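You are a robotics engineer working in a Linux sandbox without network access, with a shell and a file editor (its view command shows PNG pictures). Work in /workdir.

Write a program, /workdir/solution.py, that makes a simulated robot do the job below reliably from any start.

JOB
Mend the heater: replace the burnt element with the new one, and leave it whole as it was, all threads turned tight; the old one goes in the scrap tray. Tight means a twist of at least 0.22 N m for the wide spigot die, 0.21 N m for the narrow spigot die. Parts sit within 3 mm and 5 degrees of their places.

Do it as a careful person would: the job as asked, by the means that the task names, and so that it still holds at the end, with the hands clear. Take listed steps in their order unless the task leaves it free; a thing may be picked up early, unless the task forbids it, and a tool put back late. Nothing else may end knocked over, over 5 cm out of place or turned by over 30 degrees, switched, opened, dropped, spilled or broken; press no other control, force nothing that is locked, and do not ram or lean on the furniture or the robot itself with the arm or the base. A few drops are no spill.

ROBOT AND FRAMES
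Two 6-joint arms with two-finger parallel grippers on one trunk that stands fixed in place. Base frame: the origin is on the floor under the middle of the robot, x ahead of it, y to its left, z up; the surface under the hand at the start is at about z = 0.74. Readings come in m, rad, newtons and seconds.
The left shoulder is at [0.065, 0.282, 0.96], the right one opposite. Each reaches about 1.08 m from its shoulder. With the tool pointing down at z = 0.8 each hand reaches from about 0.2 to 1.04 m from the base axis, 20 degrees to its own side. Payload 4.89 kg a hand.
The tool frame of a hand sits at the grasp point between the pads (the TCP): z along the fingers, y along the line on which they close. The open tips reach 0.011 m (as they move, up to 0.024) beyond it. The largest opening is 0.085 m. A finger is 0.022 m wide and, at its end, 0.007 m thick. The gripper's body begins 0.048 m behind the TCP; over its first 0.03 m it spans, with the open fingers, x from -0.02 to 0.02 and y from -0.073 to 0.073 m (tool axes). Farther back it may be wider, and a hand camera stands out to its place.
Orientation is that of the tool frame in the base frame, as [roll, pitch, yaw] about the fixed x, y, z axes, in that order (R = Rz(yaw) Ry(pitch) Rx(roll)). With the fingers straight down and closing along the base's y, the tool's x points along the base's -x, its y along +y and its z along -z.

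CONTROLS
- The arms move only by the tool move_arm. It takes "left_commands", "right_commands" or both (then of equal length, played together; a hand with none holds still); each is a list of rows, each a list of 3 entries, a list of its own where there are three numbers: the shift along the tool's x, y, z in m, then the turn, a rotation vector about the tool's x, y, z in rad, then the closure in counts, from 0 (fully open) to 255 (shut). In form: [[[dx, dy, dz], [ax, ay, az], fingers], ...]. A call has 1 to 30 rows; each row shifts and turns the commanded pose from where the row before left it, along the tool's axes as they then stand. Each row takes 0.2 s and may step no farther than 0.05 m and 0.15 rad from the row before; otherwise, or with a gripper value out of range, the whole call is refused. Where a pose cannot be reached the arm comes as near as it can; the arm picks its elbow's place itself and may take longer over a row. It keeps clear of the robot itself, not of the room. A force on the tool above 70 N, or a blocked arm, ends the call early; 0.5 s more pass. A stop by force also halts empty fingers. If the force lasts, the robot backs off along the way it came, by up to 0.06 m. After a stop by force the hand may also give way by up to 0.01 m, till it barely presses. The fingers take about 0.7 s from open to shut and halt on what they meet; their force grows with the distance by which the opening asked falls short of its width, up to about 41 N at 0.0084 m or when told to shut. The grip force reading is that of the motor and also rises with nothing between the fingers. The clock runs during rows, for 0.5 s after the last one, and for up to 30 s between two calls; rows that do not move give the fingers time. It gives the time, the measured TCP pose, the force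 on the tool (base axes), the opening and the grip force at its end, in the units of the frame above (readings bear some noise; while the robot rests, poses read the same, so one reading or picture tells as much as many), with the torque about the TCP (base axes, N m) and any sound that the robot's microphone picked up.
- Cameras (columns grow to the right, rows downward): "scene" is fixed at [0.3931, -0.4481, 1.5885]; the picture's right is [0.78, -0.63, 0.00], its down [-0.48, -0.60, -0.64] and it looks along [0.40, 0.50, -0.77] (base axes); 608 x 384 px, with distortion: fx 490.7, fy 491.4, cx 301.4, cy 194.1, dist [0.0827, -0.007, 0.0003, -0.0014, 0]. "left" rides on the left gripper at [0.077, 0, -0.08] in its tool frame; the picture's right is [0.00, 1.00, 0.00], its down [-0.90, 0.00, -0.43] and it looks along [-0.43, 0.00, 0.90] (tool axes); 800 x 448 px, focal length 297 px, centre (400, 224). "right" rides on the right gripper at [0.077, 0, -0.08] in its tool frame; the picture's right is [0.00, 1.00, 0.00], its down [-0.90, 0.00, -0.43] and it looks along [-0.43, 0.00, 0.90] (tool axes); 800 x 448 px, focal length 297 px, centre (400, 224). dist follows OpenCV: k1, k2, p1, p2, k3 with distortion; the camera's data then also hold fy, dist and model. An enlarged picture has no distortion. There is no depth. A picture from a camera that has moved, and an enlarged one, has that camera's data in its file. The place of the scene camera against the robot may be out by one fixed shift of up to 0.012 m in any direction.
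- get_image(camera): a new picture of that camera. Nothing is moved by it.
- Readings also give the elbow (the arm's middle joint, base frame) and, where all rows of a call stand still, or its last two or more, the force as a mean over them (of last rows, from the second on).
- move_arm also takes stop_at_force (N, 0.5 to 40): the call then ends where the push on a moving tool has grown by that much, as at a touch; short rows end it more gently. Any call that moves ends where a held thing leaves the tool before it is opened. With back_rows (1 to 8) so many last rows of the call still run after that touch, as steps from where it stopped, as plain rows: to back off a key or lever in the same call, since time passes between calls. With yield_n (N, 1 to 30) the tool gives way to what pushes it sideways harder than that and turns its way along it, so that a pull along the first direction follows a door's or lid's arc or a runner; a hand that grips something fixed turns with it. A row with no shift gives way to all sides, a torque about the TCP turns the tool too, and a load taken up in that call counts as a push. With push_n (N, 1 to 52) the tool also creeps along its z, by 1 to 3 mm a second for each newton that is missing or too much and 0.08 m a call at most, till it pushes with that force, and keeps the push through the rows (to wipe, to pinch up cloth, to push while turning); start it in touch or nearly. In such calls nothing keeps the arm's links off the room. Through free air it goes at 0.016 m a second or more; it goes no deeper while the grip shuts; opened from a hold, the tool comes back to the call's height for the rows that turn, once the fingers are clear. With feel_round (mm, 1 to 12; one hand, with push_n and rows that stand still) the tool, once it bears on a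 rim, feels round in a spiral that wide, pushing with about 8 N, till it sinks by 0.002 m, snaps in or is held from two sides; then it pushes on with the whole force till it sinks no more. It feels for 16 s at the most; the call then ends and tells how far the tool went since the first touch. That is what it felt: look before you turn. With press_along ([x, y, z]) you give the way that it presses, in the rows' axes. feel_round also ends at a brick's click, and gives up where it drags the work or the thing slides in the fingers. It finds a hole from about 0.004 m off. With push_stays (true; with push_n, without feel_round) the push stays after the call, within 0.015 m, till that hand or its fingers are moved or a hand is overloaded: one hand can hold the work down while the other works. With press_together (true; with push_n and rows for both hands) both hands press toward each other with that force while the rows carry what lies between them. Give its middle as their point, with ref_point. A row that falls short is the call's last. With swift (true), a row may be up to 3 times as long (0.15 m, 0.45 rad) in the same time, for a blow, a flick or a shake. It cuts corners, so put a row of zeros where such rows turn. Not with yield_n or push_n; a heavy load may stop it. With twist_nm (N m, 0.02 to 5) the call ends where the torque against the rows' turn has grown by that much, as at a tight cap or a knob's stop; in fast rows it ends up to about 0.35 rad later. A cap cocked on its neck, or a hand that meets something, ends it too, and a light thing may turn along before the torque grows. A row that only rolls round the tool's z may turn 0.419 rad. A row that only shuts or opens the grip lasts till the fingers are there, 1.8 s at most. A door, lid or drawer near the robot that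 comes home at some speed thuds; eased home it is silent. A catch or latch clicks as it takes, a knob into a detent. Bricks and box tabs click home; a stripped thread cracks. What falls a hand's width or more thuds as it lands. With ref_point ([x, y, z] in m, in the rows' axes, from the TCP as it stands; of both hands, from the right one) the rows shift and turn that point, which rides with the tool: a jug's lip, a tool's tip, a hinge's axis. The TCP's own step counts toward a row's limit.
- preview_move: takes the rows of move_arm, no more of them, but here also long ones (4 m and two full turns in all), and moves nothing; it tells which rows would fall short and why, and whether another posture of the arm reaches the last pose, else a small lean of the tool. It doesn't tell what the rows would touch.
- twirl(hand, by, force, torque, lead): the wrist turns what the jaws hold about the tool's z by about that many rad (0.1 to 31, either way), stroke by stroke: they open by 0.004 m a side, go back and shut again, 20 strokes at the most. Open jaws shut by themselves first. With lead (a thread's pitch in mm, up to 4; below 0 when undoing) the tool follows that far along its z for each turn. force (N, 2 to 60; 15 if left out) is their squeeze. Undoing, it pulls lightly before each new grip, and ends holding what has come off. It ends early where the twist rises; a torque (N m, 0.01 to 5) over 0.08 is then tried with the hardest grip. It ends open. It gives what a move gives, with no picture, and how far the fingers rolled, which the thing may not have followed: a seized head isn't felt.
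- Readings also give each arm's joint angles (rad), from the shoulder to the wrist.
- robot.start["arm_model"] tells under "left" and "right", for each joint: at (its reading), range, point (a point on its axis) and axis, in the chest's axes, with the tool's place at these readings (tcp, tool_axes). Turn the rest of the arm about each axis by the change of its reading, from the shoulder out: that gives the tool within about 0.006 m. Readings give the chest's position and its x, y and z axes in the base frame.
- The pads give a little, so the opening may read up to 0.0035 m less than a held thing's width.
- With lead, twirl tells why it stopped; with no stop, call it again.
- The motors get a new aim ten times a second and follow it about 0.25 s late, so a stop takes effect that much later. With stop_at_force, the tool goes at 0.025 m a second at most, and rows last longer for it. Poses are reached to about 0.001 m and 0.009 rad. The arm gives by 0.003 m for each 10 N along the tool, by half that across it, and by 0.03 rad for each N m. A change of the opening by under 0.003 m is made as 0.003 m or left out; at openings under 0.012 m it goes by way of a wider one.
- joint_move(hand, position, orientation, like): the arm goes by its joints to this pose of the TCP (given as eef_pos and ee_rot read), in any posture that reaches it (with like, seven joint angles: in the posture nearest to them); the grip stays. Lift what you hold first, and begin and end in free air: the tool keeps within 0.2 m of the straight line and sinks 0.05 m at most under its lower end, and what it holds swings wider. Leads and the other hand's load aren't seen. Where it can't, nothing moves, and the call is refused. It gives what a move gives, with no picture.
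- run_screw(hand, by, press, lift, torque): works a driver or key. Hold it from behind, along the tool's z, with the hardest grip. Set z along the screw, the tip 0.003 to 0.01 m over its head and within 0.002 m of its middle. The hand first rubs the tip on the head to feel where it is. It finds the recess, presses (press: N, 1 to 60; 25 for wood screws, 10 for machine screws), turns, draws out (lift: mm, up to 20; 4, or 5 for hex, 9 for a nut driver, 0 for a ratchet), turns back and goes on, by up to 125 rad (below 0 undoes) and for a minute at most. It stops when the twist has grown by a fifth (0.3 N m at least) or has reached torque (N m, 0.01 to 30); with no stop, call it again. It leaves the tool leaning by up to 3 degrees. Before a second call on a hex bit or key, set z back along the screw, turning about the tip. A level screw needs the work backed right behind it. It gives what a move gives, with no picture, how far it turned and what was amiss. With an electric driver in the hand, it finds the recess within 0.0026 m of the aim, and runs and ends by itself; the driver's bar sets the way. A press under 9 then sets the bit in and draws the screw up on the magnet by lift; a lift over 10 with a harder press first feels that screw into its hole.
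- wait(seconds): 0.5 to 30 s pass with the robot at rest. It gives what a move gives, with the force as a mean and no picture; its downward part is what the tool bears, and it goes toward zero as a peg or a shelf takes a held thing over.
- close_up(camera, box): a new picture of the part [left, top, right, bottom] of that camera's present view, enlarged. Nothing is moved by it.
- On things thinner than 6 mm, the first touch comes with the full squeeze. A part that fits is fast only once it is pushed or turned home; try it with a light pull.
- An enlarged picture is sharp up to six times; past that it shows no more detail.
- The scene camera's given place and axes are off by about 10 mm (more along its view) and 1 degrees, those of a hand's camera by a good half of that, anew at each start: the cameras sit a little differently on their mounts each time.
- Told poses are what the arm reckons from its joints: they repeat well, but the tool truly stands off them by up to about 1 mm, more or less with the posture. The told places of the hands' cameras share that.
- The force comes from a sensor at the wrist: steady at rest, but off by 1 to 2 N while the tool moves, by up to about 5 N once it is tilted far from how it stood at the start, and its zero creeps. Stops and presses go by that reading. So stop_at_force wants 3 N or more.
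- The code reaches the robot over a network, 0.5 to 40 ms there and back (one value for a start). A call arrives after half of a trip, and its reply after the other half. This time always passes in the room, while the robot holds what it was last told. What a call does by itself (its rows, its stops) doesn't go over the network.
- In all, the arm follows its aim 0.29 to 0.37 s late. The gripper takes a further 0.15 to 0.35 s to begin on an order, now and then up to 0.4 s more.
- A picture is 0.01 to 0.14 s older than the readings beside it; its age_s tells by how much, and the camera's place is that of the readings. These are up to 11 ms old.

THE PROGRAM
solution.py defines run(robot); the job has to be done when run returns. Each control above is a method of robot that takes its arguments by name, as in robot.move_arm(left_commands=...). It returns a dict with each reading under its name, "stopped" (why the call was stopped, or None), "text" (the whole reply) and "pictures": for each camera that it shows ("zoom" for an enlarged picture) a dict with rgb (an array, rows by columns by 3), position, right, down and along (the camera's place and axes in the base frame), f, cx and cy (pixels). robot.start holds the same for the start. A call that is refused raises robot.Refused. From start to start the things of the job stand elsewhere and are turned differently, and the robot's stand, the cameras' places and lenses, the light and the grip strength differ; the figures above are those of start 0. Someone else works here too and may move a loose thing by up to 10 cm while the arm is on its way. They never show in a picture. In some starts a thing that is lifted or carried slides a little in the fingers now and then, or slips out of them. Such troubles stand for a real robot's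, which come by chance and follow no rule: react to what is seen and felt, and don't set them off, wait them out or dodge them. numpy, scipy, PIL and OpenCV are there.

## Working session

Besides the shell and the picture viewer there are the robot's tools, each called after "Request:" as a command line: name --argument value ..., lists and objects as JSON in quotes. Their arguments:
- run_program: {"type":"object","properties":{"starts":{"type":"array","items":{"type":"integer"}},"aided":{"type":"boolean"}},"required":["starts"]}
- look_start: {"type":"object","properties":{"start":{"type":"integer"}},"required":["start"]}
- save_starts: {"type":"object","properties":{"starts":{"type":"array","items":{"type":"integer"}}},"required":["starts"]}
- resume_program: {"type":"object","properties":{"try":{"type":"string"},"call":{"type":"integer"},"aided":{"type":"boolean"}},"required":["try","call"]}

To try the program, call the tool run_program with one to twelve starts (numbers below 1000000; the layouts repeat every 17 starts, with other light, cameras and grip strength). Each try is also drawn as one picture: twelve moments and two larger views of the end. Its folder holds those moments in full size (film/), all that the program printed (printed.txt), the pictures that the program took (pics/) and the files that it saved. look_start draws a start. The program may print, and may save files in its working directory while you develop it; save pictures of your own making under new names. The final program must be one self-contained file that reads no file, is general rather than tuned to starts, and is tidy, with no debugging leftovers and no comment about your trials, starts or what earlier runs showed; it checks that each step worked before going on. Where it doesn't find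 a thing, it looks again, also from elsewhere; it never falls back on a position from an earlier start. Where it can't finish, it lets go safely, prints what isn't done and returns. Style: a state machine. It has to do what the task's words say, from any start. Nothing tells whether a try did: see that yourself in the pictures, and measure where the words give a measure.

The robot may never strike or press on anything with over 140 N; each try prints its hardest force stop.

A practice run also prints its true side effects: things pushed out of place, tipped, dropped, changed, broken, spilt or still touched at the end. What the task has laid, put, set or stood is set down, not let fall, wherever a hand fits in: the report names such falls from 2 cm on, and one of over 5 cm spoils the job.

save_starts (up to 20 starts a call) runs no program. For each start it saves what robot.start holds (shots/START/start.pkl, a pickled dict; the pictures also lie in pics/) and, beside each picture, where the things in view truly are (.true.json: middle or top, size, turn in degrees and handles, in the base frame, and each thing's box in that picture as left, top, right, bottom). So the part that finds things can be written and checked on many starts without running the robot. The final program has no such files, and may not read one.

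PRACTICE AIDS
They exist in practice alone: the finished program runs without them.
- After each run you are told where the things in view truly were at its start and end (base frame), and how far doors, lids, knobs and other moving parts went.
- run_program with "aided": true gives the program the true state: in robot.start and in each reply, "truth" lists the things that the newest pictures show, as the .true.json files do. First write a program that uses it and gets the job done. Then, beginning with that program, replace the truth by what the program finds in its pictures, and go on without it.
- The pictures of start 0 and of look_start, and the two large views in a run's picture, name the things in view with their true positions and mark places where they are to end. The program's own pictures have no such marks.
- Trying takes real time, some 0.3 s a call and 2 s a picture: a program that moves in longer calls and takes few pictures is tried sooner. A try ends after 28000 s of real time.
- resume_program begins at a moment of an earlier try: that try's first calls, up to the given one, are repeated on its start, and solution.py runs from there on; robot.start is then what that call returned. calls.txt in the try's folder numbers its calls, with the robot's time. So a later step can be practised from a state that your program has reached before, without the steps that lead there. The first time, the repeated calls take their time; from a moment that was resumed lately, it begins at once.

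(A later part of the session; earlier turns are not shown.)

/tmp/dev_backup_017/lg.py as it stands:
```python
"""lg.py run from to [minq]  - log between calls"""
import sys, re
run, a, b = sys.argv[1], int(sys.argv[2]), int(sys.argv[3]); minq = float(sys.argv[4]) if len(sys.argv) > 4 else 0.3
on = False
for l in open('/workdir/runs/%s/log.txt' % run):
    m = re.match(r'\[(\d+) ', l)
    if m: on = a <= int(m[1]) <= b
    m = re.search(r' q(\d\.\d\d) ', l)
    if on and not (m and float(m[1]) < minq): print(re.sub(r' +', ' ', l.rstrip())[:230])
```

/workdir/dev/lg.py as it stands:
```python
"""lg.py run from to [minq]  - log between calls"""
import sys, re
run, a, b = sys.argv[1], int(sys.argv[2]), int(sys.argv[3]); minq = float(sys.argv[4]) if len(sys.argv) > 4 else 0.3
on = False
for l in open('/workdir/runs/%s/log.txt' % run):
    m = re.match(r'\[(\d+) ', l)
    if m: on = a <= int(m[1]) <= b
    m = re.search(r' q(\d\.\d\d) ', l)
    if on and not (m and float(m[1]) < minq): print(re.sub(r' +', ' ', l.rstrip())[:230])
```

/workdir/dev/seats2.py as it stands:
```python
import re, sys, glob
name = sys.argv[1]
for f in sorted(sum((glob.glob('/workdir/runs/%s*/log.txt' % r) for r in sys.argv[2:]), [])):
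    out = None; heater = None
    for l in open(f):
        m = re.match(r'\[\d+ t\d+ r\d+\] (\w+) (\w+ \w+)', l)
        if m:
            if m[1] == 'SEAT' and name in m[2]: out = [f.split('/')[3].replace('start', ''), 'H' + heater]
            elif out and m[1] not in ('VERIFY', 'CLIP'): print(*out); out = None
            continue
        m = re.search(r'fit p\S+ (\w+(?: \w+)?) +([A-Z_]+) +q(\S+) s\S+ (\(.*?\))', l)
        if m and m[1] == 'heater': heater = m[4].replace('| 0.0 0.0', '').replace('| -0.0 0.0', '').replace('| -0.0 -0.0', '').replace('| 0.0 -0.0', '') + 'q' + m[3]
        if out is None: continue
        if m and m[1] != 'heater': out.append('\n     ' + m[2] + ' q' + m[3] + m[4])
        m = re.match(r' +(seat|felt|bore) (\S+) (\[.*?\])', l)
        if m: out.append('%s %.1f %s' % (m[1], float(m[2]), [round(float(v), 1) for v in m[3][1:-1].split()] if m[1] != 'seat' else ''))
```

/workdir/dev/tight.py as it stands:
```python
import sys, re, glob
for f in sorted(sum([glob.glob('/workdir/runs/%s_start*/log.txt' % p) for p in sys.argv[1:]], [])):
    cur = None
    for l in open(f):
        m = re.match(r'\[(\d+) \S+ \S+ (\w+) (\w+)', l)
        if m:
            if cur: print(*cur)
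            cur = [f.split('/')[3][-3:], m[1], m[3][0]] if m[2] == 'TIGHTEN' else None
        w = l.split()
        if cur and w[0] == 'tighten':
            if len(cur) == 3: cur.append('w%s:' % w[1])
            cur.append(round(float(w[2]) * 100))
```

Request:
run_program --starts '[124,125,126,127,128,129,131,148,165,182,199,216]'

```text
start 124: the program ran to its end; ended at 912 s after 581 calls; force stops 0; side effects: none; picture: runs/034_start124/film.png
truly, at the start (base frame, m): element middle [0.77, -0.255, 0.76], turned 62.0 degrees; flat plate half middle [0.734, 0.063, 0.799], turned -90.0 degrees; perforated heat shield middle [0.734, -0.028, 0.799], turned -90.0 degrees; wide spigot die middle [0.734, 0.04, 0.819], turned -90.0 degrees; narrow spigot die middle [0.734, 0.106, 0.819], turned -90.0 degrees; scrap top [0.649, -0.203, 0.754], turned -90.0 degrees; scrap tray middle [0.649, -0.203, 0.762], turned -90.0 degrees; grooved plate half middle [0.734, 0.041, 0.797], turned -90.0 degrees
truly, at the end (base frame, m): element middle [0.734, 0.047, 0.796], turned -91.0 degrees; flat plate half middle [0.734, 0.063, 0.799], turned -91.0 degrees; perforated heat shield middle [0.733, -0.028, 0.799], turned -91.0 degrees; wide spigot die middle [0.734, 0.04, 0.819], turned 155.0 degrees; narrow spigot die middle [0.735, 0.106, 0.819], turned 154.0 degrees; burnt element middle [0.65, -0.202, 0.764], turned -90.0 degrees; scrap top [0.649, -0.203, 0.754], turned -90.0 degrees; scrap tray middle [0.649, -0.203, 0.762], turned -90.0 degrees
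[581] The heater is mended.
[581] done: calls 581 sim 912.0 real 1618

start 125: the program ran to its end; ended at 981 s after 600 calls; force stops 0; side effects: none; picture: runs/034_start125/film.png
truly, at the start (base frame, m): element middle [0.87, -0.224, 0.76], turned -179.0 degrees; flat plate half middle [0.684, 0.063, 0.799], turned -90.0 degrees; perforated heat shield middle [0.684, -0.028, 0.799], turned -90.0 degrees; wide spigot die middle [0.684, 0.04, 0.819], turned -90.0 degrees; narrow spigot die middle [0.684, 0.106, 0.819], turned -90.0 degrees; burnt element middle [0.684, 0.047, 0.796], turned -90.0 degrees; scrap top [0.697, -0.215, 0.754], turned -108.0 degrees; grooved plate half middle [0.684, 0.041, 0.797], turned -90.0 degrees; rework kit board middle [0.694, 0.042, 0.765], turned -90.0 degrees; scrap tray middle [0.697, -0.215, 0.762], turned -108.0 degrees; rework kit leaflet middle [0.964, 0.042, 0.873], turned -90.0 degrees
truly, at the end (base frame, m): element middle [0.684, 0.048, 0.796], turned -91.0 degrees; flat plate half middle [0.683, 0.063, 0.799], turned -91.0 degrees; perforated heat shield middle [0.682, -0.028, 0.799], turned -91.0 degrees; wide spigot die middle [0.684, 0.04, 0.819], turned 157.0 degrees; narrow spigot die middle [0.685, 0.106, 0.819], turned 156.0 degrees; burnt element middle [0.698, -0.215, 0.764], turned -109.0 degrees; scrap top [0.697, -0.215, 0.754], turned -108.0 degrees; scrap tray middle [0.697, -0.215, 0.762], turned -108.0 degrees; grooved plate half middle [0.684, 0.041, 0.797], turned -91.0 degrees
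[331] VERIFY: the new element does not sit on its seat
[600] The heater is mended.
[600] done: calls 600 sim 980.7 real 2198

start 126: the program ran to its end; ended at 990 s after 652 calls; force stops 0; side effects: none; picture: runs/034_start126/film.png
truly, at the start (base frame, m): element middle [0.787, -0.269, 0.76], turned 53.0 degrees; flat plate half middle [0.684, 0.063, 0.799], turned -90.0 degrees; perforated heat shield middle [0.684, -0.028, 0.799], turned -90.0 degrees; wide spigot die middle [0.684, 0.04, 0.819], turned -90.0 degrees; narrow spigot die middle [0.684, 0.106, 0.819], turned -90.0 degrees; scrap top [0.599, -0.203, 0.754], turned -90.0 degrees; scrap tray middle [0.599, -0.203, 0.762], turned -90.0 degrees; grooved plate half middle [0.684, 0.041, 0.797], turned -90.0 degrees; rework kit board middle [0.694, 0.042, 0.765], turned -90.0 degrees
truly, at the end (base frame, m): element middle [0.684, 0.047, 0.796], turned -91.0 degrees; flat plate half middle [0.684, 0.063, 0.799], turned -91.0 degrees; perforated heat shield middle [0.682, -0.028, 0.799], turned -91.0 degrees; wide spigot die middle [0.684, 0.04, 0.819], turned 156.0 degrees; narrow spigot die middle [0.685, 0.106, 0.819], turned 156.0 degrees; burnt element middle [0.6, -0.202, 0.764], turned -90.0 degrees; scrap top [0.599, -0.203, 0.754], turned -90.0 degrees; scrap tray middle [0.599, -0.203, 0.762], turned -90.0 degrees; grooved plate half middle [0.684, 0.041, 0.797], turned -91.0 degrees
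[336] VERIFY: the new element does not sit on its seat
[652] The heater is mended.
[652] done: calls 652 sim 989.9 real 2145

start 127: the program ran to its end; ended at 916 s after 610 calls; force stops 0; side effects: none; picture: runs/034_start127/film.png
truly, at the start (base frame, m): element middle [0.869, -0.188, 0.76], turned -116.0 degrees; flat plate half middle [0.784, 0.063, 0.799], turned -90.0 degrees; perforated heat shield middle [0.784, -0.028, 0.799], turned -90.0 degrees; wide spigot die middle [0.784, 0.04, 0.819], turned -90.0 degrees; narrow spigot die middle [0.784, 0.106, 0.819], turned -90.0 degrees; burnt element middle [0.784, 0.047, 0.796], turned -90.0 degrees; scrap top [0.699, -0.203, 0.754], turned -90.0 degrees; scrap tray middle [0.699, -0.203, 0.762], turned -90.0 degrees; grooved plate half middle [0.784, 0.041, 0.797], turned -90.0 degrees; rework kit board middle [0.794, 0.042, 0.765], turned -90.0 degrees
truly, at the end (base frame, m): element middle [0.784, 0.047, 0.796], turned -91.0 degrees; flat plate half middle [0.784, 0.063, 0.799], turned -91.0 degrees; perforated heat shield middle [0.782, -0.028, 0.799], turned -91.0 degrees; wide spigot die middle [0.784, 0.04, 0.819], turned 158.0 degrees; narrow spigot die middle [0.785, 0.106, 0.819], turned 153.0 degrees; burnt element middle [0.699, -0.202, 0.764], turned -90.0 degrees; scrap top [0.699, -0.203, 0.754], turned -90.0 degrees; scrap tray middle [0.699, -0.203, 0.762], turned -90.0 degrees
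[431] LIFT: the wide die has slipped out of the fingers
[610] The heater is mended.
[610] done: calls 610 sim 915.7 real 1593

start 128: the program ran to its end; ended at 889 s after 585 calls; force stops 0; side effects: none; picture: runs/034_start128/film.png
truly, at the start (base frame, m): element middle [0.856, -0.202, 0.76], turned -17.0 degrees; flat plate half middle [0.784, 0.063, 0.799], turned -90.0 degrees; perforated heat shield middle [0.784, -0.028, 0.799], turned -90.0 degrees; wide spigot die middle [0.784, 0.04, 0.819], turned -90.0 degrees; narrow spigot die middle [0.784, 0.106, 0.819], turned -90.0 degrees; burnt element middle [0.784, 0.048, 0.796], turned -90.0 degrees; scrap top [0.699, -0.203, 0.754], turned -90.0 degrees; scrap tray middle [0.699, -0.203, 0.762], turned -90.0 degrees
truly, at the end (base frame, m): element middle [0.784, 0.047, 0.796], turned -91.0 degrees; flat plate half middle [0.784, 0.064, 0.799], turned -91.0 degrees; perforated heat shield middle [0.782, -0.028, 0.799], turned -90.0 degrees; wide spigot die middle [0.784, 0.04, 0.819], turned 158.0 degrees; narrow spigot die middle [0.785, 0.106, 0.819], turned 155.0 degrees; burnt element middle [0.7, -0.203, 0.764], turned -90.0 degrees; scrap top [0.699, -0.203, 0.754], turned -90.0 degrees; scrap tray middle [0.699, -0.203, 0.762], turned -90.0 degrees
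[585] The heater is mended.
[585] done: calls 585 sim 889.0 real 1595

start 129: the program ran to its end; ended at 957 s after 639 calls; force stops 0; side effects: none; picture: runs/034_start129/film.png
truly, at the start (base frame, m): element middle [0.995, -0.244, 0.757], turned 159.0 degrees; flat plate half middle [0.784, 0.063, 0.799], turned -90.0 degrees; perforated heat shield middle [0.784, -0.028, 0.799], turned -90.0 degrees; wide spigot die middle [0.784, 0.04, 0.819], turned -90.0 degrees; narrow spigot die middle [0.784, 0.106, 0.819], turned -90.0 degrees; burnt element middle [0.784, 0.048, 0.796], turned -90.0 degrees; scrap top [0.699, -0.203, 0.754], turned -90.0 degrees; scrap tray middle [0.699, -0.203, 0.762], turned -90.0 degrees; grooved plate half middle [0.784, 0.041, 0.797], turned -90.0 degrees
truly, at the end (base frame, m): element middle [0.784, 0.047, 0.796], turned -91.0 degrees; flat plate half middle [0.784, 0.063, 0.799], turned -91.0 degrees; perforated heat shield middle [0.782, -0.028, 0.799], turned -90.0 degrees; wide spigot die middle [0.784, 0.04, 0.819], turned 154.0 degrees; narrow spigot die middle [0.785, 0.106, 0.819], turned 158.0 degrees; burnt element middle [0.699, -0.202, 0.764], turned -90.0 degrees; scrap top [0.699, -0.203, 0.754], turned -90.0 degrees; scrap tray middle [0.699, -0.203, 0.762], turned -90.0 degrees
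[315] TAKE: the new element is not before the fingers
[347] SEAT: the right hand has no clear way
[639] The heater is mended.
[639] done: calls 639 sim 956.8 real 1622

start 131: the program ran to its end; ended at 1020 s after 626 calls; force stops 0; side effects: none; picture: runs/034_start131/film.png
truly, at the start (base frame, m): element middle [0.91, -0.18, 0.76], turned -77.0 degrees; flat plate half middle [0.884, 0.063, 0.799], turned -90.0 degrees; perforated heat shield middle [0.884, -0.028, 0.799], turned -90.0 degrees; wide spigot die middle [0.884, 0.04, 0.819], turned -90.0 degrees; narrow spigot die middle [0.884, 0.106, 0.819], turned -90.0 degrees; scrap top [0.799, -0.203, 0.754], turned -90.0 degrees
truly, at the end (base frame, m): element middle [0.884, 0.047, 0.796], turned -91.0 degrees; flat plate half middle [0.884, 0.064, 0.799], turned -91.0 degrees; perforated heat shield middle [0.883, -0.028, 0.799], turned -92.0 degrees; wide spigot die middle [0.884, 0.04, 0.819], turned 177.0 degrees; narrow spigot die middle [0.885, 0.106, 0.819], turned 155.0 degrees; burnt element middle [0.8, -0.201, 0.764], turned -90.0 degrees; scrap top [0.799, -0.203, 0.754], turned -90.0 degrees; scrap tray middle [0.799, -0.203, 0.762], turned -90.0 degrees
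[282] SET_DOWN: the burnt element has slipped out of the fingers
[626] The heater is mended.
[626] done: calls 626 sim 1019.7 real 2237

start 148: the program ran to its end; ended at 938 s after 588 calls; force stops 0; side effects: none; picture: runs/034_start148/film.png
truly, at the start (base frame, m): element middle [0.91, -0.18, 0.76], turned -77.0 degrees; flat plate half middle [0.884, 0.063, 0.799], turned -90.0 degrees; perforated heat shield middle [0.884, -0.028, 0.799], turned -90.0 degrees; wide spigot die middle [0.884, 0.04, 0.819], turned -90.0 degrees; narrow spigot die middle [0.884, 0.106, 0.819], turned -90.0 degrees; scrap top [0.799, -0.203, 0.754], turned -90.0 degrees; scrap tray middle [0.799, -0.203, 0.762], turned -90.0 degrees
truly, at the end (base frame, m): element middle [0.884, 0.048, 0.796], turned -91.0 degrees; flat plate half middle [0.883, 0.064, 0.799], turned -91.0 degrees; perforated heat shield middle [0.882, -0.027, 0.799], turned -91.0 degrees; wide spigot die middle [0.884, 0.041, 0.819], turned -28.0 degrees; narrow spigot die middle [0.885, 0.107, 0.819], turned 156.0 degrees; burnt element middle [0.799, -0.202, 0.764], turned -90.0 degrees; scrap top [0.799, -0.203, 0.754], turned -90.0 degrees; scrap tray middle [0.799, -0.203, 0.762], turned -90.0 degrees
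[588] The heater is mended.
[588] done: calls 588 sim 938.5 real 1655

start 165: the program ran to its end; ended at 914 s after 591 calls; force stops 0; side effects: none; picture: runs/034_start165/film.png
truly, at the start (base frame, m): element middle [0.91, -0.18, 0.76], turned -77.0 degrees; flat plate half middle [0.884, 0.063, 0.799], turned -90.0 degrees; perforated heat shield middle [0.884, -0.028, 0.799], turned -90.0 degrees; wide spigot die middle [0.884, 0.04, 0.819], turned -90.0 degrees; narrow spigot die middle [0.884, 0.106, 0.819], turned -90.0 degrees; scrap top [0.799, -0.203, 0.754], turned -90.0 degrees; scrap tray middle [0.799, -0.203, 0.762], turned -90.0 degrees
truly, at the end (base frame, m): element middle [0.884, 0.047, 0.796], turned -91.0 degrees; flat plate half middle [0.884, 0.064, 0.799], turned -91.0 degrees; perforated heat shield middle [0.882, -0.028, 0.799], turned -91.0 degrees; wide spigot die middle [0.883, 0.04, 0.819], turned 157.0 degrees; narrow spigot die middle [0.885, 0.106, 0.819], turned 156.0 degrees; burnt element middle [0.8, -0.202, 0.764], turned -90.0 degrees; scrap top [0.799, -0.203, 0.754], turned -90.0 degrees; scrap tray middle [0.799, -0.203, 0.762], turned -90.0 degrees
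[591] The heater is mended.
[591] done: calls 591 sim 914.4 real 1606

start 182: the program ran to its end; ended at 910 s after 567 calls; force stops 0; side effects: none; picture: runs/034_start182/film.png
truly, at the start (base frame, m): element middle [0.91, -0.18, 0.76], turned -77.0 degrees; flat plate half middle [0.884, 0.063, 0.799], turned -90.0 degrees; perforated heat shield middle [0.884, -0.028, 0.799], turned -90.0 degrees; wide spigot die middle [0.884, 0.04, 0.819], turned -90.0 degrees; narrow spigot die middle [0.884, 0.106, 0.819], turned -90.0 degrees; scrap top [0.799, -0.203, 0.754], turned -90.0 degrees; grooved plate half middle [0.884, 0.041, 0.797], turned -90.0 degrees; rework kit board middle [0.894, 0.042, 0.765], turned -90.0 degrees
truly, at the end (base frame, m): element middle [0.884, 0.048, 0.796], turned -91.0 degrees; flat plate half middle [0.883, 0.064, 0.799], turned -91.0 degrees; perforated heat shield middle [0.883, -0.028, 0.799], turned -91.0 degrees; wide spigot die middle [0.884, 0.04, 0.819], turned 144.0 degrees; narrow spigot die middle [0.885, 0.106, 0.819], turned 159.0 degrees; burnt element middle [0.8, -0.202, 0.764], turned -90.0 degrees; scrap top [0.799, -0.203, 0.754], turned -90.0 degrees; scrap tray middle [0.799, -0.203, 0.762], turned -90.0 degrees
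[177] SET_DOWN: the wide die has slipped out of the fingers
[567] The heater is mended.
[567] done: calls 567 sim 909.7 real 1551

start 199: the program ran to its end; ended at 927 s after 587 calls; force stops 0; side effects: none; picture: runs/034_start199/film.png
truly, at the start (base frame, m): element middle [0.91, -0.18, 0.76], turned -77.0 degrees; flat plate half middle [0.884, 0.063, 0.799], turned -90.0 degrees; perforated heat shield middle [0.884, -0.028, 0.799], turned -90.0 degrees; wide spigot die middle [0.884, 0.04, 0.819], turned -90.0 degrees; narrow spigot die middle [0.884, 0.106, 0.819], turned -90.0 degrees; scrap top [0.799, -0.203, 0.754], turned -90.0 degrees; scrap tray middle [0.799, -0.203, 0.762], turned -90.0 degrees
truly, at the end (base frame, m): element middle [0.884, 0.048, 0.796], turned -91.0 degrees; flat plate half middle [0.885, 0.063, 0.799], turned -91.0 degrees; perforated heat shield middle [0.883, -0.028, 0.799], turned -91.0 degrees; wide spigot die middle [0.884, 0.04, 0.819], turned 155.0 degrees; narrow spigot die middle [0.885, 0.106, 0.819], turned 155.0 degrees; burnt element middle [0.8, -0.202, 0.764], turned -90.0 degrees; scrap top [0.799, -0.203, 0.754], turned -90.0 degrees; scrap tray middle [0.799, -0.203, 0.762], turned -90.0 degrees
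[587] The heater is mended.
[587] done: calls 587 sim 927.2 real 1621

start 216: the program ran to its end; ended at 1062 s after 655 calls; force stops 0; side effects: none; picture: runs/034_start216/film.png
truly, at the start (base frame, m): element middle [0.91, -0.18, 0.76], turned -77.0 degrees; flat plate half middle [0.884, 0.063, 0.799], turned -90.0 degrees; perforated heat shield middle [0.884, -0.028, 0.799], turned -90.0 degrees; wide spigot die middle [0.884, 0.04, 0.819], turned -90.0 degrees; narrow spigot die middle [0.884, 0.106, 0.819], turned -90.0 degrees; scrap top [0.799, -0.203, 0.754], turned -90.0 degrees; scrap tray middle [0.799, -0.203, 0.762], turned -90.0 degrees
truly, at the end (base frame, m): element middle [0.884, 0.048, 0.796], turned -91.0 degrees; flat plate half middle [0.884, 0.064, 0.799], turned -91.0 degrees; perforated heat shield middle [0.882, -0.028, 0.799], turned -91.0 degrees; wide spigot die middle [0.884, 0.04, 0.819], turned 155.0 degrees; narrow spigot die middle [0.885, 0.106, 0.819], turned 154.0 degrees; burnt element middle [0.8, -0.203, 0.764], turned -90.0 degrees; scrap top [0.799, -0.203, 0.754], turned -90.0 degrees; scrap tray middle [0.799, -0.203, 0.762], turned -90.0 degrees
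[335] VERIFY: the new element does not sit on its seat
[655] The heater is mended.
[655] done: calls 655 sim 1062.4 real 2281
```

```bash
cd /workdir; python3 dev/tight.py 034; cd dev; python3 seats2.py element 034 | cut -c1-200
```

```text
124 479 w w-1.225: -1 20 24 26 29 33 36
124 555 n w-1.323: 0 23 28 30 32 35
125 492 w w-1.199: 2 21 33 34
125 565 n w-1.312: 5 13 16 23 25 25 27 27 25 32 33 35
126 552 w w-1.183: -1 20 26 29 35
126 625 n w-1.299: 0 21 25 27 30 32 37
127 504 w w-1.236: 1 17 0 4 10 15 24 26 30 32 35
127 584 n w-1.333: 0 21 30 30 33 38
128 471 w w-1.239: 3 2 6 16 30 32 35
128 550 n w-1.335: -3 15 29 29 31 28 31 30 31 28 22 25 28 31 35
129 543 w w-1.234: 2 21 29 33 37
129 611 n w-1.339: 0 19 26 27 30 30 27 34
131 519 w w-1.302: 0 22 27 31 34
131 596 n w-1.363: 0 3 10 17 23 29 28 33 34
148 478 w w1.876: -1 16 23 30 34
148 552 n w-1.365: 1 23 24 25 32 29 29 21 24 25 24 32 34
165 487 w w-1.299: 1 14 21 29 31 37
165 565 n w-1.375: 1 18 29 29 31 36
182 465 w w-1.269: 1 20 33 34
182 538 n w-1.356: 5 15 21 26 27 31 31 36
199 477 w w-1.271: -1 24 27 28 33 36
199 552 n w-1.36: -1 14 20 23 27 27 19 24 30 30 33 35
216 560 w w-1.271: -1 19 32 32 38
216 628 n w-1.374: -1 15 26 25 30 33 37
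034_124 H(734.7 40.0 780.0  90.6)q0.64 
     IN_GRIP q0.71(734.7 -28.2 818.6 | -0.4 0.3 91.0) 
     SLID q0.70(734.7 -28.4 818.7 | -0.4 1.1 90.9) seat 3.3  bore 1.5 [1.1, -0.3, 5.0] felt -0.9 [-1.4, 2.4, -35.6] 
     ON_SEAT q0.81(734.2 -28.4 785.8 | -0.1 -0.1 89.7)
034_125 H(685.0 39.3 780.6  90.7)q0.75 
     IN_GRIP q0.53(686.0 -28.2 821.0 | 0.2 0.0 90.2) 
     SLID q0.62(686.1 -26.4 818.7 | -0.0 2.0 89.8) seat 4.5  bore 4.5 [-1.2, -1.2, 6.1] felt -0.6 [-2.5, -0.6, -34.2] 
     ON_SEAT q0.78(685.0 -29.2 785.8 | -0.1 -1.4 89.7) 
     ON_SEAT q0.78(685.0 -29.3 785.9 | 0.0 -1.4 89.7)
034_126 H(684.9 39.6 779.9  90.9)q0.77 
     IN_GRIP q0.62(686.0 -29.0 819.4 | -0.0 0.2 91.1) 
     SLID q0.79(686.3 -30.6 819.0 | -0.2 5.0 90.9) seat 5.5  bore 5.7 [-1.4, -0.8, 7.2] felt 0.6 [-0.2, 0.6, -33.5] 
     ON_SEAT q0.84(685.0 -28.3 785.9 | -0.2 -1.4 90.3) 
     ON_SEAT q0.83(685.0 -28.3 785.9 | -0.1 -1.4 90.3)
034_126 H(684.5 39.5 779.9  90.7)q0.77 
     IN_GRIP q0.75(685.3 -28.1 820.1 | -0.0 0.1 90.8) 
     SLID q0.77(685.3 -28.3 820.2 | -0.2 0.8 90.8) seat -0.6  
     ON_SEAT q0.83(685.9 -28.4 786.3 | -0.0 -0.4 90.5)
034_127 H(784.6 38.5 779.6  90.3)q0.90 
     IN_GRIP q0.80(783.2 -30.1 818.6 | -0.1 -0.3 90.5) 
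     SLID q0.80(783.1 -30.6 818.6 | 0.2 0.9 90.4) seat -0.5  
     ON_SEAT q0.82(784.4 -29.6 785.9 | -0.1 0.2 90.1)
034_128 H(784.4 40.3 779.7  90.5)q0.85 
     IN_GRIP q0.65(785.0 -28.6 819.8 | 0.1 -0.1 90.7) 
     SLID q0.67(785.0 -29.4 819.3 | 0.1 0.7 90.7) seat 6.4  bore 6.3 [-1.4, -1.2, 6.4] felt -0.1 [-1.8, -0.4, -34.0] 
     ON_SEAT q0.70(785.8 -28.5 787.1 | 0.0 -0.2 90.8)
034_129 H(784.7 39.6 780.1  90.1)q0.73
034_129 H(784.9 40.3 780.1  90.1)q0.89 
     IN_GRIP q0.67(785.0 -28.3 819.9 | 0.4 -0.2 90.2) 
     SLID q0.67(785.0 -28.5 820.1 | 0.3 0.6 90.2) seat 5.2  bore -0.5 [-1.3, -0.5, 5.7] 
     ON_SEAT q0.75(784.9 -27.9 786.2 | -0.0 0.4 90.1)
034_131 H(884.6 39.4 779.8  89.9)q0.92 
     IN_GRIP q0.79(884.6 -29.2 819.9 | 0.2 -0.0 89.7) 
     SLID q0.80(884.5 -29.2 820.1 | 0.2 0.4 89.5) seat -0.6  
     ON_SEAT q0.77(884.9 -28.3 785.9 | 0.1 -0.4 89.4)
034_148 H(882.9 40.5 779.9  90.0)q0.92 
     IN_GRIP q0.75(882.4 -27.4 820.1 | 0.1 0.3 89.9) 
     SLID q0.76(882.4 -27.9 819.9 | 0.1 0.9 89.9) seat -0.2  
     ON_SEAT q0.64(882.5 -27.4 786.0 | -0.0 -0.6 89.8)
034_165 H(883.9 40.4 780.8  90.4)q0.95 
     IN_GRIP q0.84(884.3 -27.5 819.8 | 0.1 0.2 90.1) seat 5.1  bore 3.5 [0.2, 0.1, 7.5] felt -1.3 [-1.1, 0.8, -35.6] 
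     ON_SEAT q0.75(884.0 -28.1 786.5 | 0.1 -0.5 89.3)
034_182 H(884.5 38.9 779.9  90.2)q0.88 
     IN_GRIP q0.70(884.5 -28.5 820.1 | -0.3 -0.2 90.4) 
     SLID q0.77(884.4 -29.1 819.8 | -0.4 0.7 90.3) seat -0.4  
     ON_SEAT q0.70(885.2 -28.7 785.1 | -0.0 -0.1 89.6)
034_199 H(884.6 40.2 779.5  90.8)q0.79 
     IN_GRIP q0.86(885.1 -27.7 820.4 | 0.2 -0.3 90.8) seat -0.8  
     ON_SEAT q0.72(885.4 -27.1 785.3 | -0.2 -0.1 90.4)
034_216 H(885.0 40.0 780.2  90.5)q0.88 
     IN_GRIP q0.81(886.1 -27.6 820.3 | 0.1 -0.1 90.9) seat 6.4  bore 6.4 [-1.8, -1.6, 6.7] felt 0.4 [-1.0, 0.0, -33.6] 
     ON_SEAT q0.65(885.7 -28.4 787.8 | -0.3 -0.7 89.9) 
     ON_SEAT q0.64(885.7 -28.4 787.8 | -0.3 -0.7 90.0)
034_216 H(884.9 40.3 780.2  90.9)q0.86 
     IN_GRIP q0.83(885.3 -28.1 820.1 | 0.0 0.2 91.3) seat -0.7  
     ON_SEAT q0.73(886.0 -27.5 786.0 | -0.2 -0.0 90.3)
```

```bash
cd /workdir && for s in 125 126 216; do echo "== $s"; python3 dev/lg.py 034_start$s 322 375 0.62 | cut -c1-150 | head -42; done; echo == 129; python3 dev/lg.py 034_start129 305 360 0.5 | cut -c1-150
```

```text
== 125
[325 t544 r984] VERIFY new element HEATER right
 fit p56,57 new element ON_SEAT q0.78 s0.97 (685.0 -29.2 785.8 | -0.1 -1.4 89.7) d=[ -0.5 0.8 -0.8 -1.1 -24.6 -17.1] col=[229 229 222]
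 fit p58 heater IN_FIXTURE q0.68 s1.00 (685.1 39.1 780.6 | 0.0 0.0 89.9) d=[ -0.2 -0. -0. 0. 0. -14.1] col=[240 251 252]
 fit p56,57 new element ON_SEAT q0.78 s0.97 (685.0 -29.3 785.9 | 0.0 -1.4 89.7) d=[ -0.3 -0.1 -0.7 0.5 -24.3 -3.6] col=[229 229 222]
>>> VERIFY: the new element does not sit on its seat
[331 t548 r991] RECOVER new element HEATER right
[333 t552 r994] TAKE_STOCK new element HEATER right
 fit p59,60,61 new element ASKEW q0.76 s1.00 (685.4 -29.3 786.7 | -1.0 -1.0 89.9) d=[ -1.1 -0.8 -3.9 -18.2 -17.8 8.7] col=[255 255 245]
 fit p62,63 new element ASKEW q0.78 s1.00 (685.2 -29.5 786.9 | 0.4 -0.2 89.4) d=[-0.2 0.3 0.2 25.7 15.1 -8.9] col=[222 219 203]
[344 t604 r1589] CHOOSE new element HEATER right
[344 t604 r1589] VERIFY new element HEATER right
 fit p64,65 new element ON_SEAT q0.80 s1.00 (685.0 -29.2 787.0 | 0.1 -0.2 89.5) d=[-0.3 -0.1 0.4 1.3 -2.6 -6. ] col=[242 240 222]
[348 t607 r1592] TAKE_STOCK new element HEATER right
[348 t607 r1592] CHOOSE new element HEATER right
[348 t607 r1593] PLAN flat plate HEATER right
[348 t607 r1593] SIGHT flat plate HEATER left
 fit p66 heater IN_FIXTURE q0.84 s1.00 (684.8 39.2 780.4 | -0.0 0.0 90.0) d=[ 0.1 0.3 0. -0. 0. 2.2] col=[132 133 117]
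[352 t616 r1600] PLAN flat plate HEATER left
[352 t616 r1600] AIM flat plate HEATER left
 fit p67,68 flat plate LEVEL q0.79 s0.97 (577.1 277.1 750.0 | -0.0 0.0 90.9) d=[-0. -0.1 -0.4 -0.1 0.7 0.6] col=[204 216 216]
 fit p67,68 flat plate ASKEW q0.76 s0.96 (578.1 277.3 751.2 | -6.8 0.4 90.7) d=[ 0.1 -1.1 1.1 -118. 7.4 -1.5] col=[206 219 220]
[357 t621 r1605] TAKE flat plate HEATER left
 fit p69 flat plate BETWEEN_PADS q0.81 s1.00 (576.9 277.5 750.2 | -0.0 0.0 90.9) d=[ 0.4 0.1 0.2 -0.2 0. -0.5] col=[138 147 145]
 fit p70 flat plate BETWEEN_PADS q0.77 s0.89 (576.8 277.5 750.2 | -0.0 0.0 90.9) d=[ 0.3 0.2 0.2 -0.2 0.1 -0.2] col=[116 122 117]
 fit p70 flat plate ASKEW q0.75 s0.89 (576.9 277.5 750.2 | -1.1 0.1 90.8) d=[ 0.3 0.1 0.2 -18.8 1. -0.7] col=[122 129 123]
[368 t633 r1618] LIFT flat plate HEATER left
 free? 2.3
 fit p71 flat plate IN_GRIP q0.82 s0.89 (577.2 277.3 786.2 | -0.1 0.1 91.0) d=[-0.2 0.1 -0.2 -0.2 0.6 1.5] col=[128 134 131]
[371 t637 r1624] SEAT flat plate HEATER left
 fit p72 flat plate IN_GRIP q0.80 s0.88 (683.8 39.3 820.4 | -0.3 0.1 90.0) d=[ 0.1 -0.2 0.1 -0.6 0.5 0.5] col=[102 104 93]
 fit p72 flat plate SLID q0.79 s0.88 (683.9 39.3 820.4 | -0.6 0.1 90.0) d=[ 0.1 -0.3 0.1 -5.3 0.9 0.8] col=[102 104 93]
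 seat 0.0865 [ 0.1 -0.1 -1.1]
== 126
[330 t512 r914] VERIFY new element HEATER right
 fit p56,57 new element ON_SEAT q0.84 s0.90 (685.0 -28.3 785.9 | -0.2 -1.4 90.3) d=[ 0.1 0.9 0.1 -2.8 -24.6 -9.6] col=[196 199 187]
 fit p58 heater IN_FIXTURE q0.91 s1.00 (684.7 39.6 779.9 | -0.0 -0.0 90.7) d=[-0.1 0.2 0. -0. -0. -3.8] col=[114 118 110]
 fit p56,57 new element ON_SEAT q0.83 s0.90 (685.0 -28.3 785.9 | -0.1 -1.4 90.3) d=[ 0.2 0.5 0. -2.2 -24.9 -6.3] col=[196 199 187]
>>> VERIFY: the new element does not sit on its seat
[336 t516 r920] RECOVER new element HEATER right
[338 t519 r923] TAKE_STOCK new element HEATER right
 fit p60 new element LEVEL q0.67 s1.00 (687.1 -28.7 772.0 | 180.0 -0.0 90.8) d=[ -0.9 0.9 -0.1 -0. 0.1 -23.8] col=[236 241 242]
 fit p60 new element ASKEW q0.63 s1.00 (686.7 -28.7 774.1 | 179.5 0.0 90.7) d=[ -0.9 0.6 -2.2 -8.9 0.1 -22.2] col=[236 242 242]
 fit p59,60,61 new element ASKEW q0.66 s1.00 (684.7 -28.8 807.5 | 175.6 4.2 90.6) d=[ -0.3 -0.6 0.7 235.8 45. -12.5] col=[104 105 96]
 fit p59,60,61 new element ASKEW q0.81 s1.00 (685.3 -28.0 785.9 | -0.5 -2.0 90.6) d=[ 0.9 0.5 5. -5.8 79.1 31.6] col=[218 221 209]
 fit p62,63 new element ASKEW q0.85 s1.00 (684.9 -28.4 785.8 | -0.0 -1.7 90.3) d=[-0.3 0.4 -0.1 7.3 5.1 -5.8] col=[195 198 186]
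[349 t572 r1542] CHOOSE new element HEATER right
[349 t572 r1542] PLAN new element MAT right
[349 t572 r1544] AIM new element MAT right
 fit p64,65 new element ASKEW q0.84 s0.90 (685.2 -28.3 785.9 | -0.5 -1.9 90.3) d=[ 0. -0.2 0.1 -7.4 -2.9 0.6] col=[198 199 188]
[354 t577 r1549] TAKE new element MAT right
 fit p66 new element BETWEEN_PADS q0.86 s0.78 (684.9 -28.2 785.7 | -0.4 -1.9 90.7) d=[ 0.2 0.3 -0.2 0.5 0.2 7.7] col=[165 168 158]
 fit p67 new element BETWEEN_PADS q0.72 s0.54 (684.7 -27.3 786.3 | -0.5 -1.9 90.4) d=[ 1.1 0.5 0.4 -0. 0.1 1.3] col=[129 130 121]
 fit p67 new element ASKEW q0.79 s0.54 (684.0 -27.7 786.2 | -0.9 -1.0 90.5) d=[ 0.7 1.1 0.4 -8.2 15.5 3.4] col=[130 131 122]
[365 t589 r1560] LIFT new element MAT right
 free? 0.8
 fit p68 new element IN_GRIP q0.71 s0.54 (684.5 -27.7 820.5 | -0.5 -1.8 90.3) d=[ 0. 0. -0.1 -0.1 0.7 -1. ] col=[136 138 128]
 fit p68 new element SLID q0.76 s0.55 (684.5 -28.4 820.0 | -0.6 -1.1 90.3) d=[-0.7 -0. -0.6 -1.6 12.7 -0.5] col=[137 138 128]
[368 t592 r1566] SET_DOWN new element MAT right
 fit p69 new element IN_GRIP q0.75 s0.54 (777.1 -125.5 784.5 | -0.2 -0.0 90.4) d=[-0.3 0.1 0.1 0.3 0.7 1.2] col=[121 122 114]
 fit p69 new element SLID q0.79 s0.54 (777.0 -126.4 783.9 | -0.1 1.1 90.5) d=[-1.2 0.1 -0.5 2.1 19.5 2.7] col=[122 123 115]
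== 216
[329 t538 r971] VERIFY new element HEATER right
 fit p57,58 new element ON_SEAT q0.65 s0.75 (885.7 -28.4 787.8 | -0.3 -0.7 89.9) d=[ -0.5 -0. 1.5 -5.3 -12.5 -9.7] col=[255 255 242]
 fit p59 heater IN_FIXTURE q0.64 s0.92 (884.8 40.3 780.2 | -0.0 -0.0 90.8) d=[ 0.3 0.2 -0. -0. -0. 6.1] col=[177 179 165]
 fit p57,58 new element ON_SEAT q0.64 s0.75 (885.7 -28.4 787.8 | -0.3 -0.7 90.0) d=[ -0.7 0.1 1.6 -5.2 -12.8 -15.2] col=[255 255 242]
>>> VERIFY: the new element does not sit on its seat
[335 t543 r979] RECOVER new element HEATER right
[337 t546 r982] TAKE_STOCK new element HEATER right
 fit p60,61,62 new element ASKEW q0.68 s1.00 (886.2 -28.9 787.3 | -3.5 -1.7 91.0) d=[ -0. -2.3 -2.9 -61.1 -28.5 -14.2] col=[240 241 232]
 fit p60,61,62 new element ASKEW q0.65 s1.00 (886.2 -29.0 787.2 | -3.4 -1.2 90.0) d=[ 2.8 -2.1 0.7 -63.5 -137.7 70. ] col=[240 241 232]
 fit p60,61,62 new element ASKEW q0.64 s1.00 (886.3 -28.9 787.2 | -3.9 -1.7 90.3) d=[ 0.2 6. 2.8 245.3 -24.9 -32.2] col=[240 241 232]
 fit p60,61,62 new element ASKEW q0.65 s1.00 (886.3 -28.9 787.2 | -3.9 -1.8 90.3) d=[ -1.2 5.3 1.8 237.6 102.5 -91.8] col=[240 241 232]
 fit p60,61,62 new element ASKEW q0.64 s1.00 (886.1 -28.7 787.4 | -3.4 -2.0 91.3) d=[ -4. -5. -3.3 -62.8 80.4 -37.9] col=[240 241 232]
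 fit p60,61,62 new element ASKEW q0.65 s1.00 (886.2 -28.9 787.3 | -3.6 -1.7 91.2) d=[ -2. 1.2 5.9 -75.8 201.3 -99.4] col=[240 241 232]
 fit p60,61,62 new element ASKEW q0.63 s1.00 (886.4 -28.9 787.4 | -4.4 -1.6 91.2) d=[ -0.1 1.3 -9. 236.7 -25. -14.7] col=[240 241 232]
 fit p60,61,62 new element ASKEW q0.64 s1.00 (885.8 -28.2 787.6 | -2.6 -3.7 90.8) d=[ -0.4 0.6 0.3 -364.9 42. -65.3] col=[240 241 233]
 fit p60,61,62 new element ASKEW q0.64 s1.00 (886.3 -29.1 787.2 | -3.8 -1.1 90.9) d=[ 1. 5.7 10.6 -70.9 -136.1 85.4] col=[240 241 232]
 fit p63,64 new element ASKEW q0.71 s1.00 (885.6 -28.5 788.1 | -2.9 -0.8 89.9) d=[ 0.4 0.5 0.7 10. 15.4 -18. ] col=[254 255 255]
[348 t600 r1604] CHOOSE new element HEATER right
[348 t600 r1604] PLAN new element MAT right
[348 t600 r1605] AIM new element MAT right
 fit p65,66 new element ASKEW q0.68 s0.77 (885.8 -28.3 787.3 | -3.0 -1.5 90.2) d=[ 0.2 -0.1 -0.8 -1. -11.1 4.2] col=[254 255 255]
[353 t607 r1611] TAKE new element MAT right
 fit p67 new element BETWEEN_PADS q0.81 s0.78 (885.9 -28.9 787.1 | -3.0 -1.4 90.4) d=[-0.6 -0.1 -0.2 0.1 0.3 2.9] col=[214 213 192]
 fit p68 new element BETWEEN_PADS q0.78 s0.56 (886.4 -29.0 787.6 | -3.0 -1.5 90.3) d=[-0.7 -0.7 0.3 -0.6 -0.7 1.6] col=[166 165 149]
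 fit p68 new element ASKEW q0.82 s0.57 (886.7 -28.2 787.9 | -4.4 -3.2 90.5) d=[ 0.1 -1. 0.6 -25.7 -31.5 3.3] col=[166 166 149]
[364 t619 r1624] LIFT new element MAT right
 free? 0.9
 fit p69 new element SLID q0.76 s0.56 (886.4 -28.0 822.1 | -3.6 -4.3 90.5) d=[ 1. -0. 0.4 -8.4 -47.3 1. ] col=[184 183 165]
[367 t622 r1630] SET_DOWN new element MAT right
 fit p70 new element SLID q0.67 s0.57 (902.7 -124.9 782.8 | -0.8 -3.8 -89.8) d=[ -0.2 0.3 -1. -10.2 -70.4 5.9] col=[217 217 202]
== 129
[310 t479 r858] TAKE new element HEATER right
>>> TAKE: the new element is not before the fingers
[315 t484 r864] RECOVER new element HEATER right
[318 t489 r867] TAKE_STOCK new element HEATER right
 fit p53 new element LEVEL q0.54 s1.00 (952.4 -305.4 750.2 | 0.0 0.0 -5.4) d=[-0.6 -0.7 0.1 0.1 0.2 9.2] col=[254 246 224]
 fit p53 new element ASKEW q0.59 s1.00 (950.1 -304.0 753.8 | 1.0 1.5 -5.8) d=[-3.1 0.4 3.7 18.1 26.2 3.4] col=[255 246 224]
 fit p54,55 new element LEVEL q0.53 s1.00 (952.6 -305.6 750.4 | -0.0 0.0 -7.4) d=[ 0.2 -0.2 0.3 -0.1 0.3 -34.6] col=[254 240 213]
 fit p54,55 new element ASKEW q0.64 s1.00 (950.9 -305.8 751.7 | -0.6 3.2 -6.8) d=[ -1.5 -0.6 1.6 -9. 55.4 -24.1] col=[254 240 214]
[325 t503 r885] CHOOSE new element HEATER right
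[325 t503 r885] PLAN new element HEATER right
[325 t503 r885] SIGHT new element HEATER right
 fit p56 heater IN_FIXTURE q0.73 s1.00 (784.7 39.6 780.1 | -0.0 0.0 90.1) d=[-0.3 0.3 -0. -0. 0. 0.2] col=[197 196 190]
[327 t508 r889] PLAN new element HEATER right
[327 t508 r889] AIM new element HEATER right
 fit p57,58 new element LEVEL q0.54 s0.96 (952.8 -305.4 750.4 | -0.0 0.0 -7.9) d=[ 1.8 0.6 0.3 -0.1 0.3 -19.9] col=[255 248 223]
 fit p57,58 new element ASKEW q0.61 s0.96 (951.1 -305.5 751.5 | -0.2 3.2 -6.8) d=[ 0.2 0.3 -0.2 6.5 1.1 0.4] col=[254 247 223]
[332 t515 r897] TAKE new element HEATER right
 fit p59 new element BETWEEN_PADS q0.60 s0.96 (951.1 -305.3 751.0 | -0.2 3.2 -6.7) d=[-0. 0.2 -0.4 -0. -1.1 1.2] col=[208 190 167]
 fit p59 new element ASKEW q0.65 s0.96 (951.3 -305.7 750.8 | -1.3 2.7 -7.4) d=[ 0.3 -0.1 -0.7 -19.2 -9. -11.1] col=[208 191 167]
 fit p60 new element BETWEEN_PADS q0.52 s0.61 (950.4 -306.2 751.1 | -0.2 3.2 -7.0) d=[-0.6 -0.7 -0.4 -0.6 0. -3. ] col=[178 165 145]
 fit p60 new element ASKEW q0.55 s0.70 (952.1 -305.5 748.6 | -0.8 6.9 -7.2) d=[ 1.1 0.2 -2.9 -10.5 64.1 -6.9] col=[176 164 142]
[343 t527 r911] LIFT new element HEATER right
 free? 0.5
 fit p61 new element SLID q0.51 s0.71 (951.5 -306.5 790.4 | 0.1 7.3 -6.3) d=[ 1.6 0.3 -2.4 4.8 68.6 11.7] col=[203 187 165]
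 fit p61 new element SLID q0.51 s0.71 (951.5 -306.5 790.4 | 0.1 7.3 -6.3) d=[ 1.6 0.3 -2.5 4.7 68.6 11.6] col=[203 187 165]
 fit p61 new element SLID q0.50 s0.73 (951.5 -306.5 790.3 | 0.2 7.5 -6.3) d=[ 4.6 0.3 -2.2 4.9 -77.9 13.2] col=[203 187 165]
 fit p61 new element SLID q0.56 s0.69 (951.4 -306.5 790.6 | 0.1 6.9 -6.4) d=[ -1.4 0.3 -2.1 5.4 212.7 10.2] col=[203 187 165]
 fit p61 new element SLID q0.51 s0.71 (951.7 -306.5 790.2 | 0.1 7.2 -6.3) d=[ -8.1 0.2 -1.6 5.2 217.8 11.3] col=[204 187 165]
 fit p61 new element SLID q0.57 s0.65 (951.4 -306.3 790.9 | 0.1 6.3 -6.6) d=[ -4.3 0.5 -1.3 5.6 352.1 5.7] col=[204 188 164]
 fit p61 new element SLID q0.55 s0.69 (951.6 -306.5 790.4 | 0.1 6.9 -6.4) d=[-10.9 0.3 0.1 5.3 361.5 9.5] col=[204 187 165]
 fit p61 new element SLID q0.50 s0.72 (951.9 -306.6 789.8 | 0.1 7.1 -6.3) d=[ -8.6 0.2 6.2 5.4 365.2 11.7] col=[204 187 165]
[347 t536 r929] SEAT new element HEATER right
>>> SEAT: the right hand has no clear way
[347 t536 r931] RECOVER new element HEATER right
[349 t540 r937] SET_DOWN new element MAT right
 fit p62 new element SLID q0.61 s0.65 (892.5 -260.2 785.9 | 0.5 -1.2 83.4) d=[ -0.2 0.2 -0.1 1.9 -18.4 -7.3] col=[212 198 177]
 fit p62 new element SLID q0.61 s0.65 (892.6 -260.2 785.9 | 0.5 -1.2 83.4) d=[ -0.2 0.2 -0.2 1.9 -18.4 -7.2] col=[212 198 177]
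 fit p62 new element SLID q0.61 s0.64 (892.5 -260.2 786.0 | 0.5 -1.4 83.3) d=[ -3.2 0.3 -0.1 2.6 127.4 -9. ] col=[212 198 177]
 fit p62 new element SLID q0.61 s0.64 (892.6 -259.8 785.5 | 0.4 -1.4 83.4) d=[ -2.3 0.2 6.3 1.3 126.6 -7.7] col=[212 198 176]
 fit p62 new element SLID q0.61 s0.64 (892.5 -260.5 786.4 | 0.6 -1.4 83.3) d=[ 3.6 0.2 -0.2 3.6 126.8 -9.3] col=[211 196 177]
 fit p62 new element SLID q0.60 s0.65 (892.5 -260.2 786.1 | 0.5 -1.6 83.3) d=[ -6.1 0.3 0.3 3. 274. -10.2] col=[212 198 177]
 fit p62 new element SLID q0.60 s0.65 (892.6 -259.6 785.5 | 0.4 -1.9 83.3) d=[ -4.1 0.3 6.3 0.6 267.8 -9.4] col=[212 199 178]
 fit p62 new element SLID q0.52 s0.67 (894.0 -250.2 778.2 | 0.4 -6.7 83.5) d=[ -4. -0. -1.9 1.8 184.3 -6.8] col=[211 197 174]
[357 t559 r967] VERIFY new element MAT right
 fit p63,64 new element LEVEL q0.58 s0.98 (889.6 -261.9 750.4 | -0.0 0.0 83.9) d=[-1.9 0.5 0.3 -0. 0.1 3.7] col=[232 213 185]
 fit p63,64 new element ASKEW q0.59 s0.98 (889.5 -262.1 751.0 | -0.0 0.3 83.8) d=[-2. 0.6 0.9 -0.2 5.5 2.7] col=[233 212 185]
```

```bash
cd /workdir && sed -n 318,332p runs/034_start216/calls.txt | cut -c1-300; ls runs/034_start216/ck | sort -n | awk '$1+0>300 && $1+0<345' | tr '\n' ' '; for s in 125 126 128 165 124; do ls runs/034_start$s/ck | grep SEAT | sort -n | head -3 | tr '\n' ' '; echo; done
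```

```text
318 517.5 s close_up
319 522.4 s move_arm
320 522.4 s close_up
321 523.4 s move_arm
322 524.3 s move_arm
323 525.2 s move_arm
324 530.1 s move_arm
325 531.2 s move_arm
326 532.1 s move_arm
327 535.7 s move_arm
328 537.0 s move_arm
329 538.0 s move_arm
330 539.8 s move_arm
331 539.8 s close_up
332 541.4 s move_arm
304_TAKE.pkl 315_LIFT.pkl 318_SEAT.pkl 329_VERIFY.pkl 335_RECOVER.pkl 337_TAKE_STOCK.pkl 315_SEAT.pkl 371_SEAT.pkl 405_SEAT.pkl 
320_SEAT.pkl 402_SEAT.pkl 437_SEAT.pkl 
311_SEAT.pkl 348_SEAT.pkl 386_SEAT.pkl 
326_SEAT.pkl 365_SEAT.pkl 400_SEAT.pkl 
318_SEAT.pkl 358_SEAT.pkl 393_SEAT.pkl 
```

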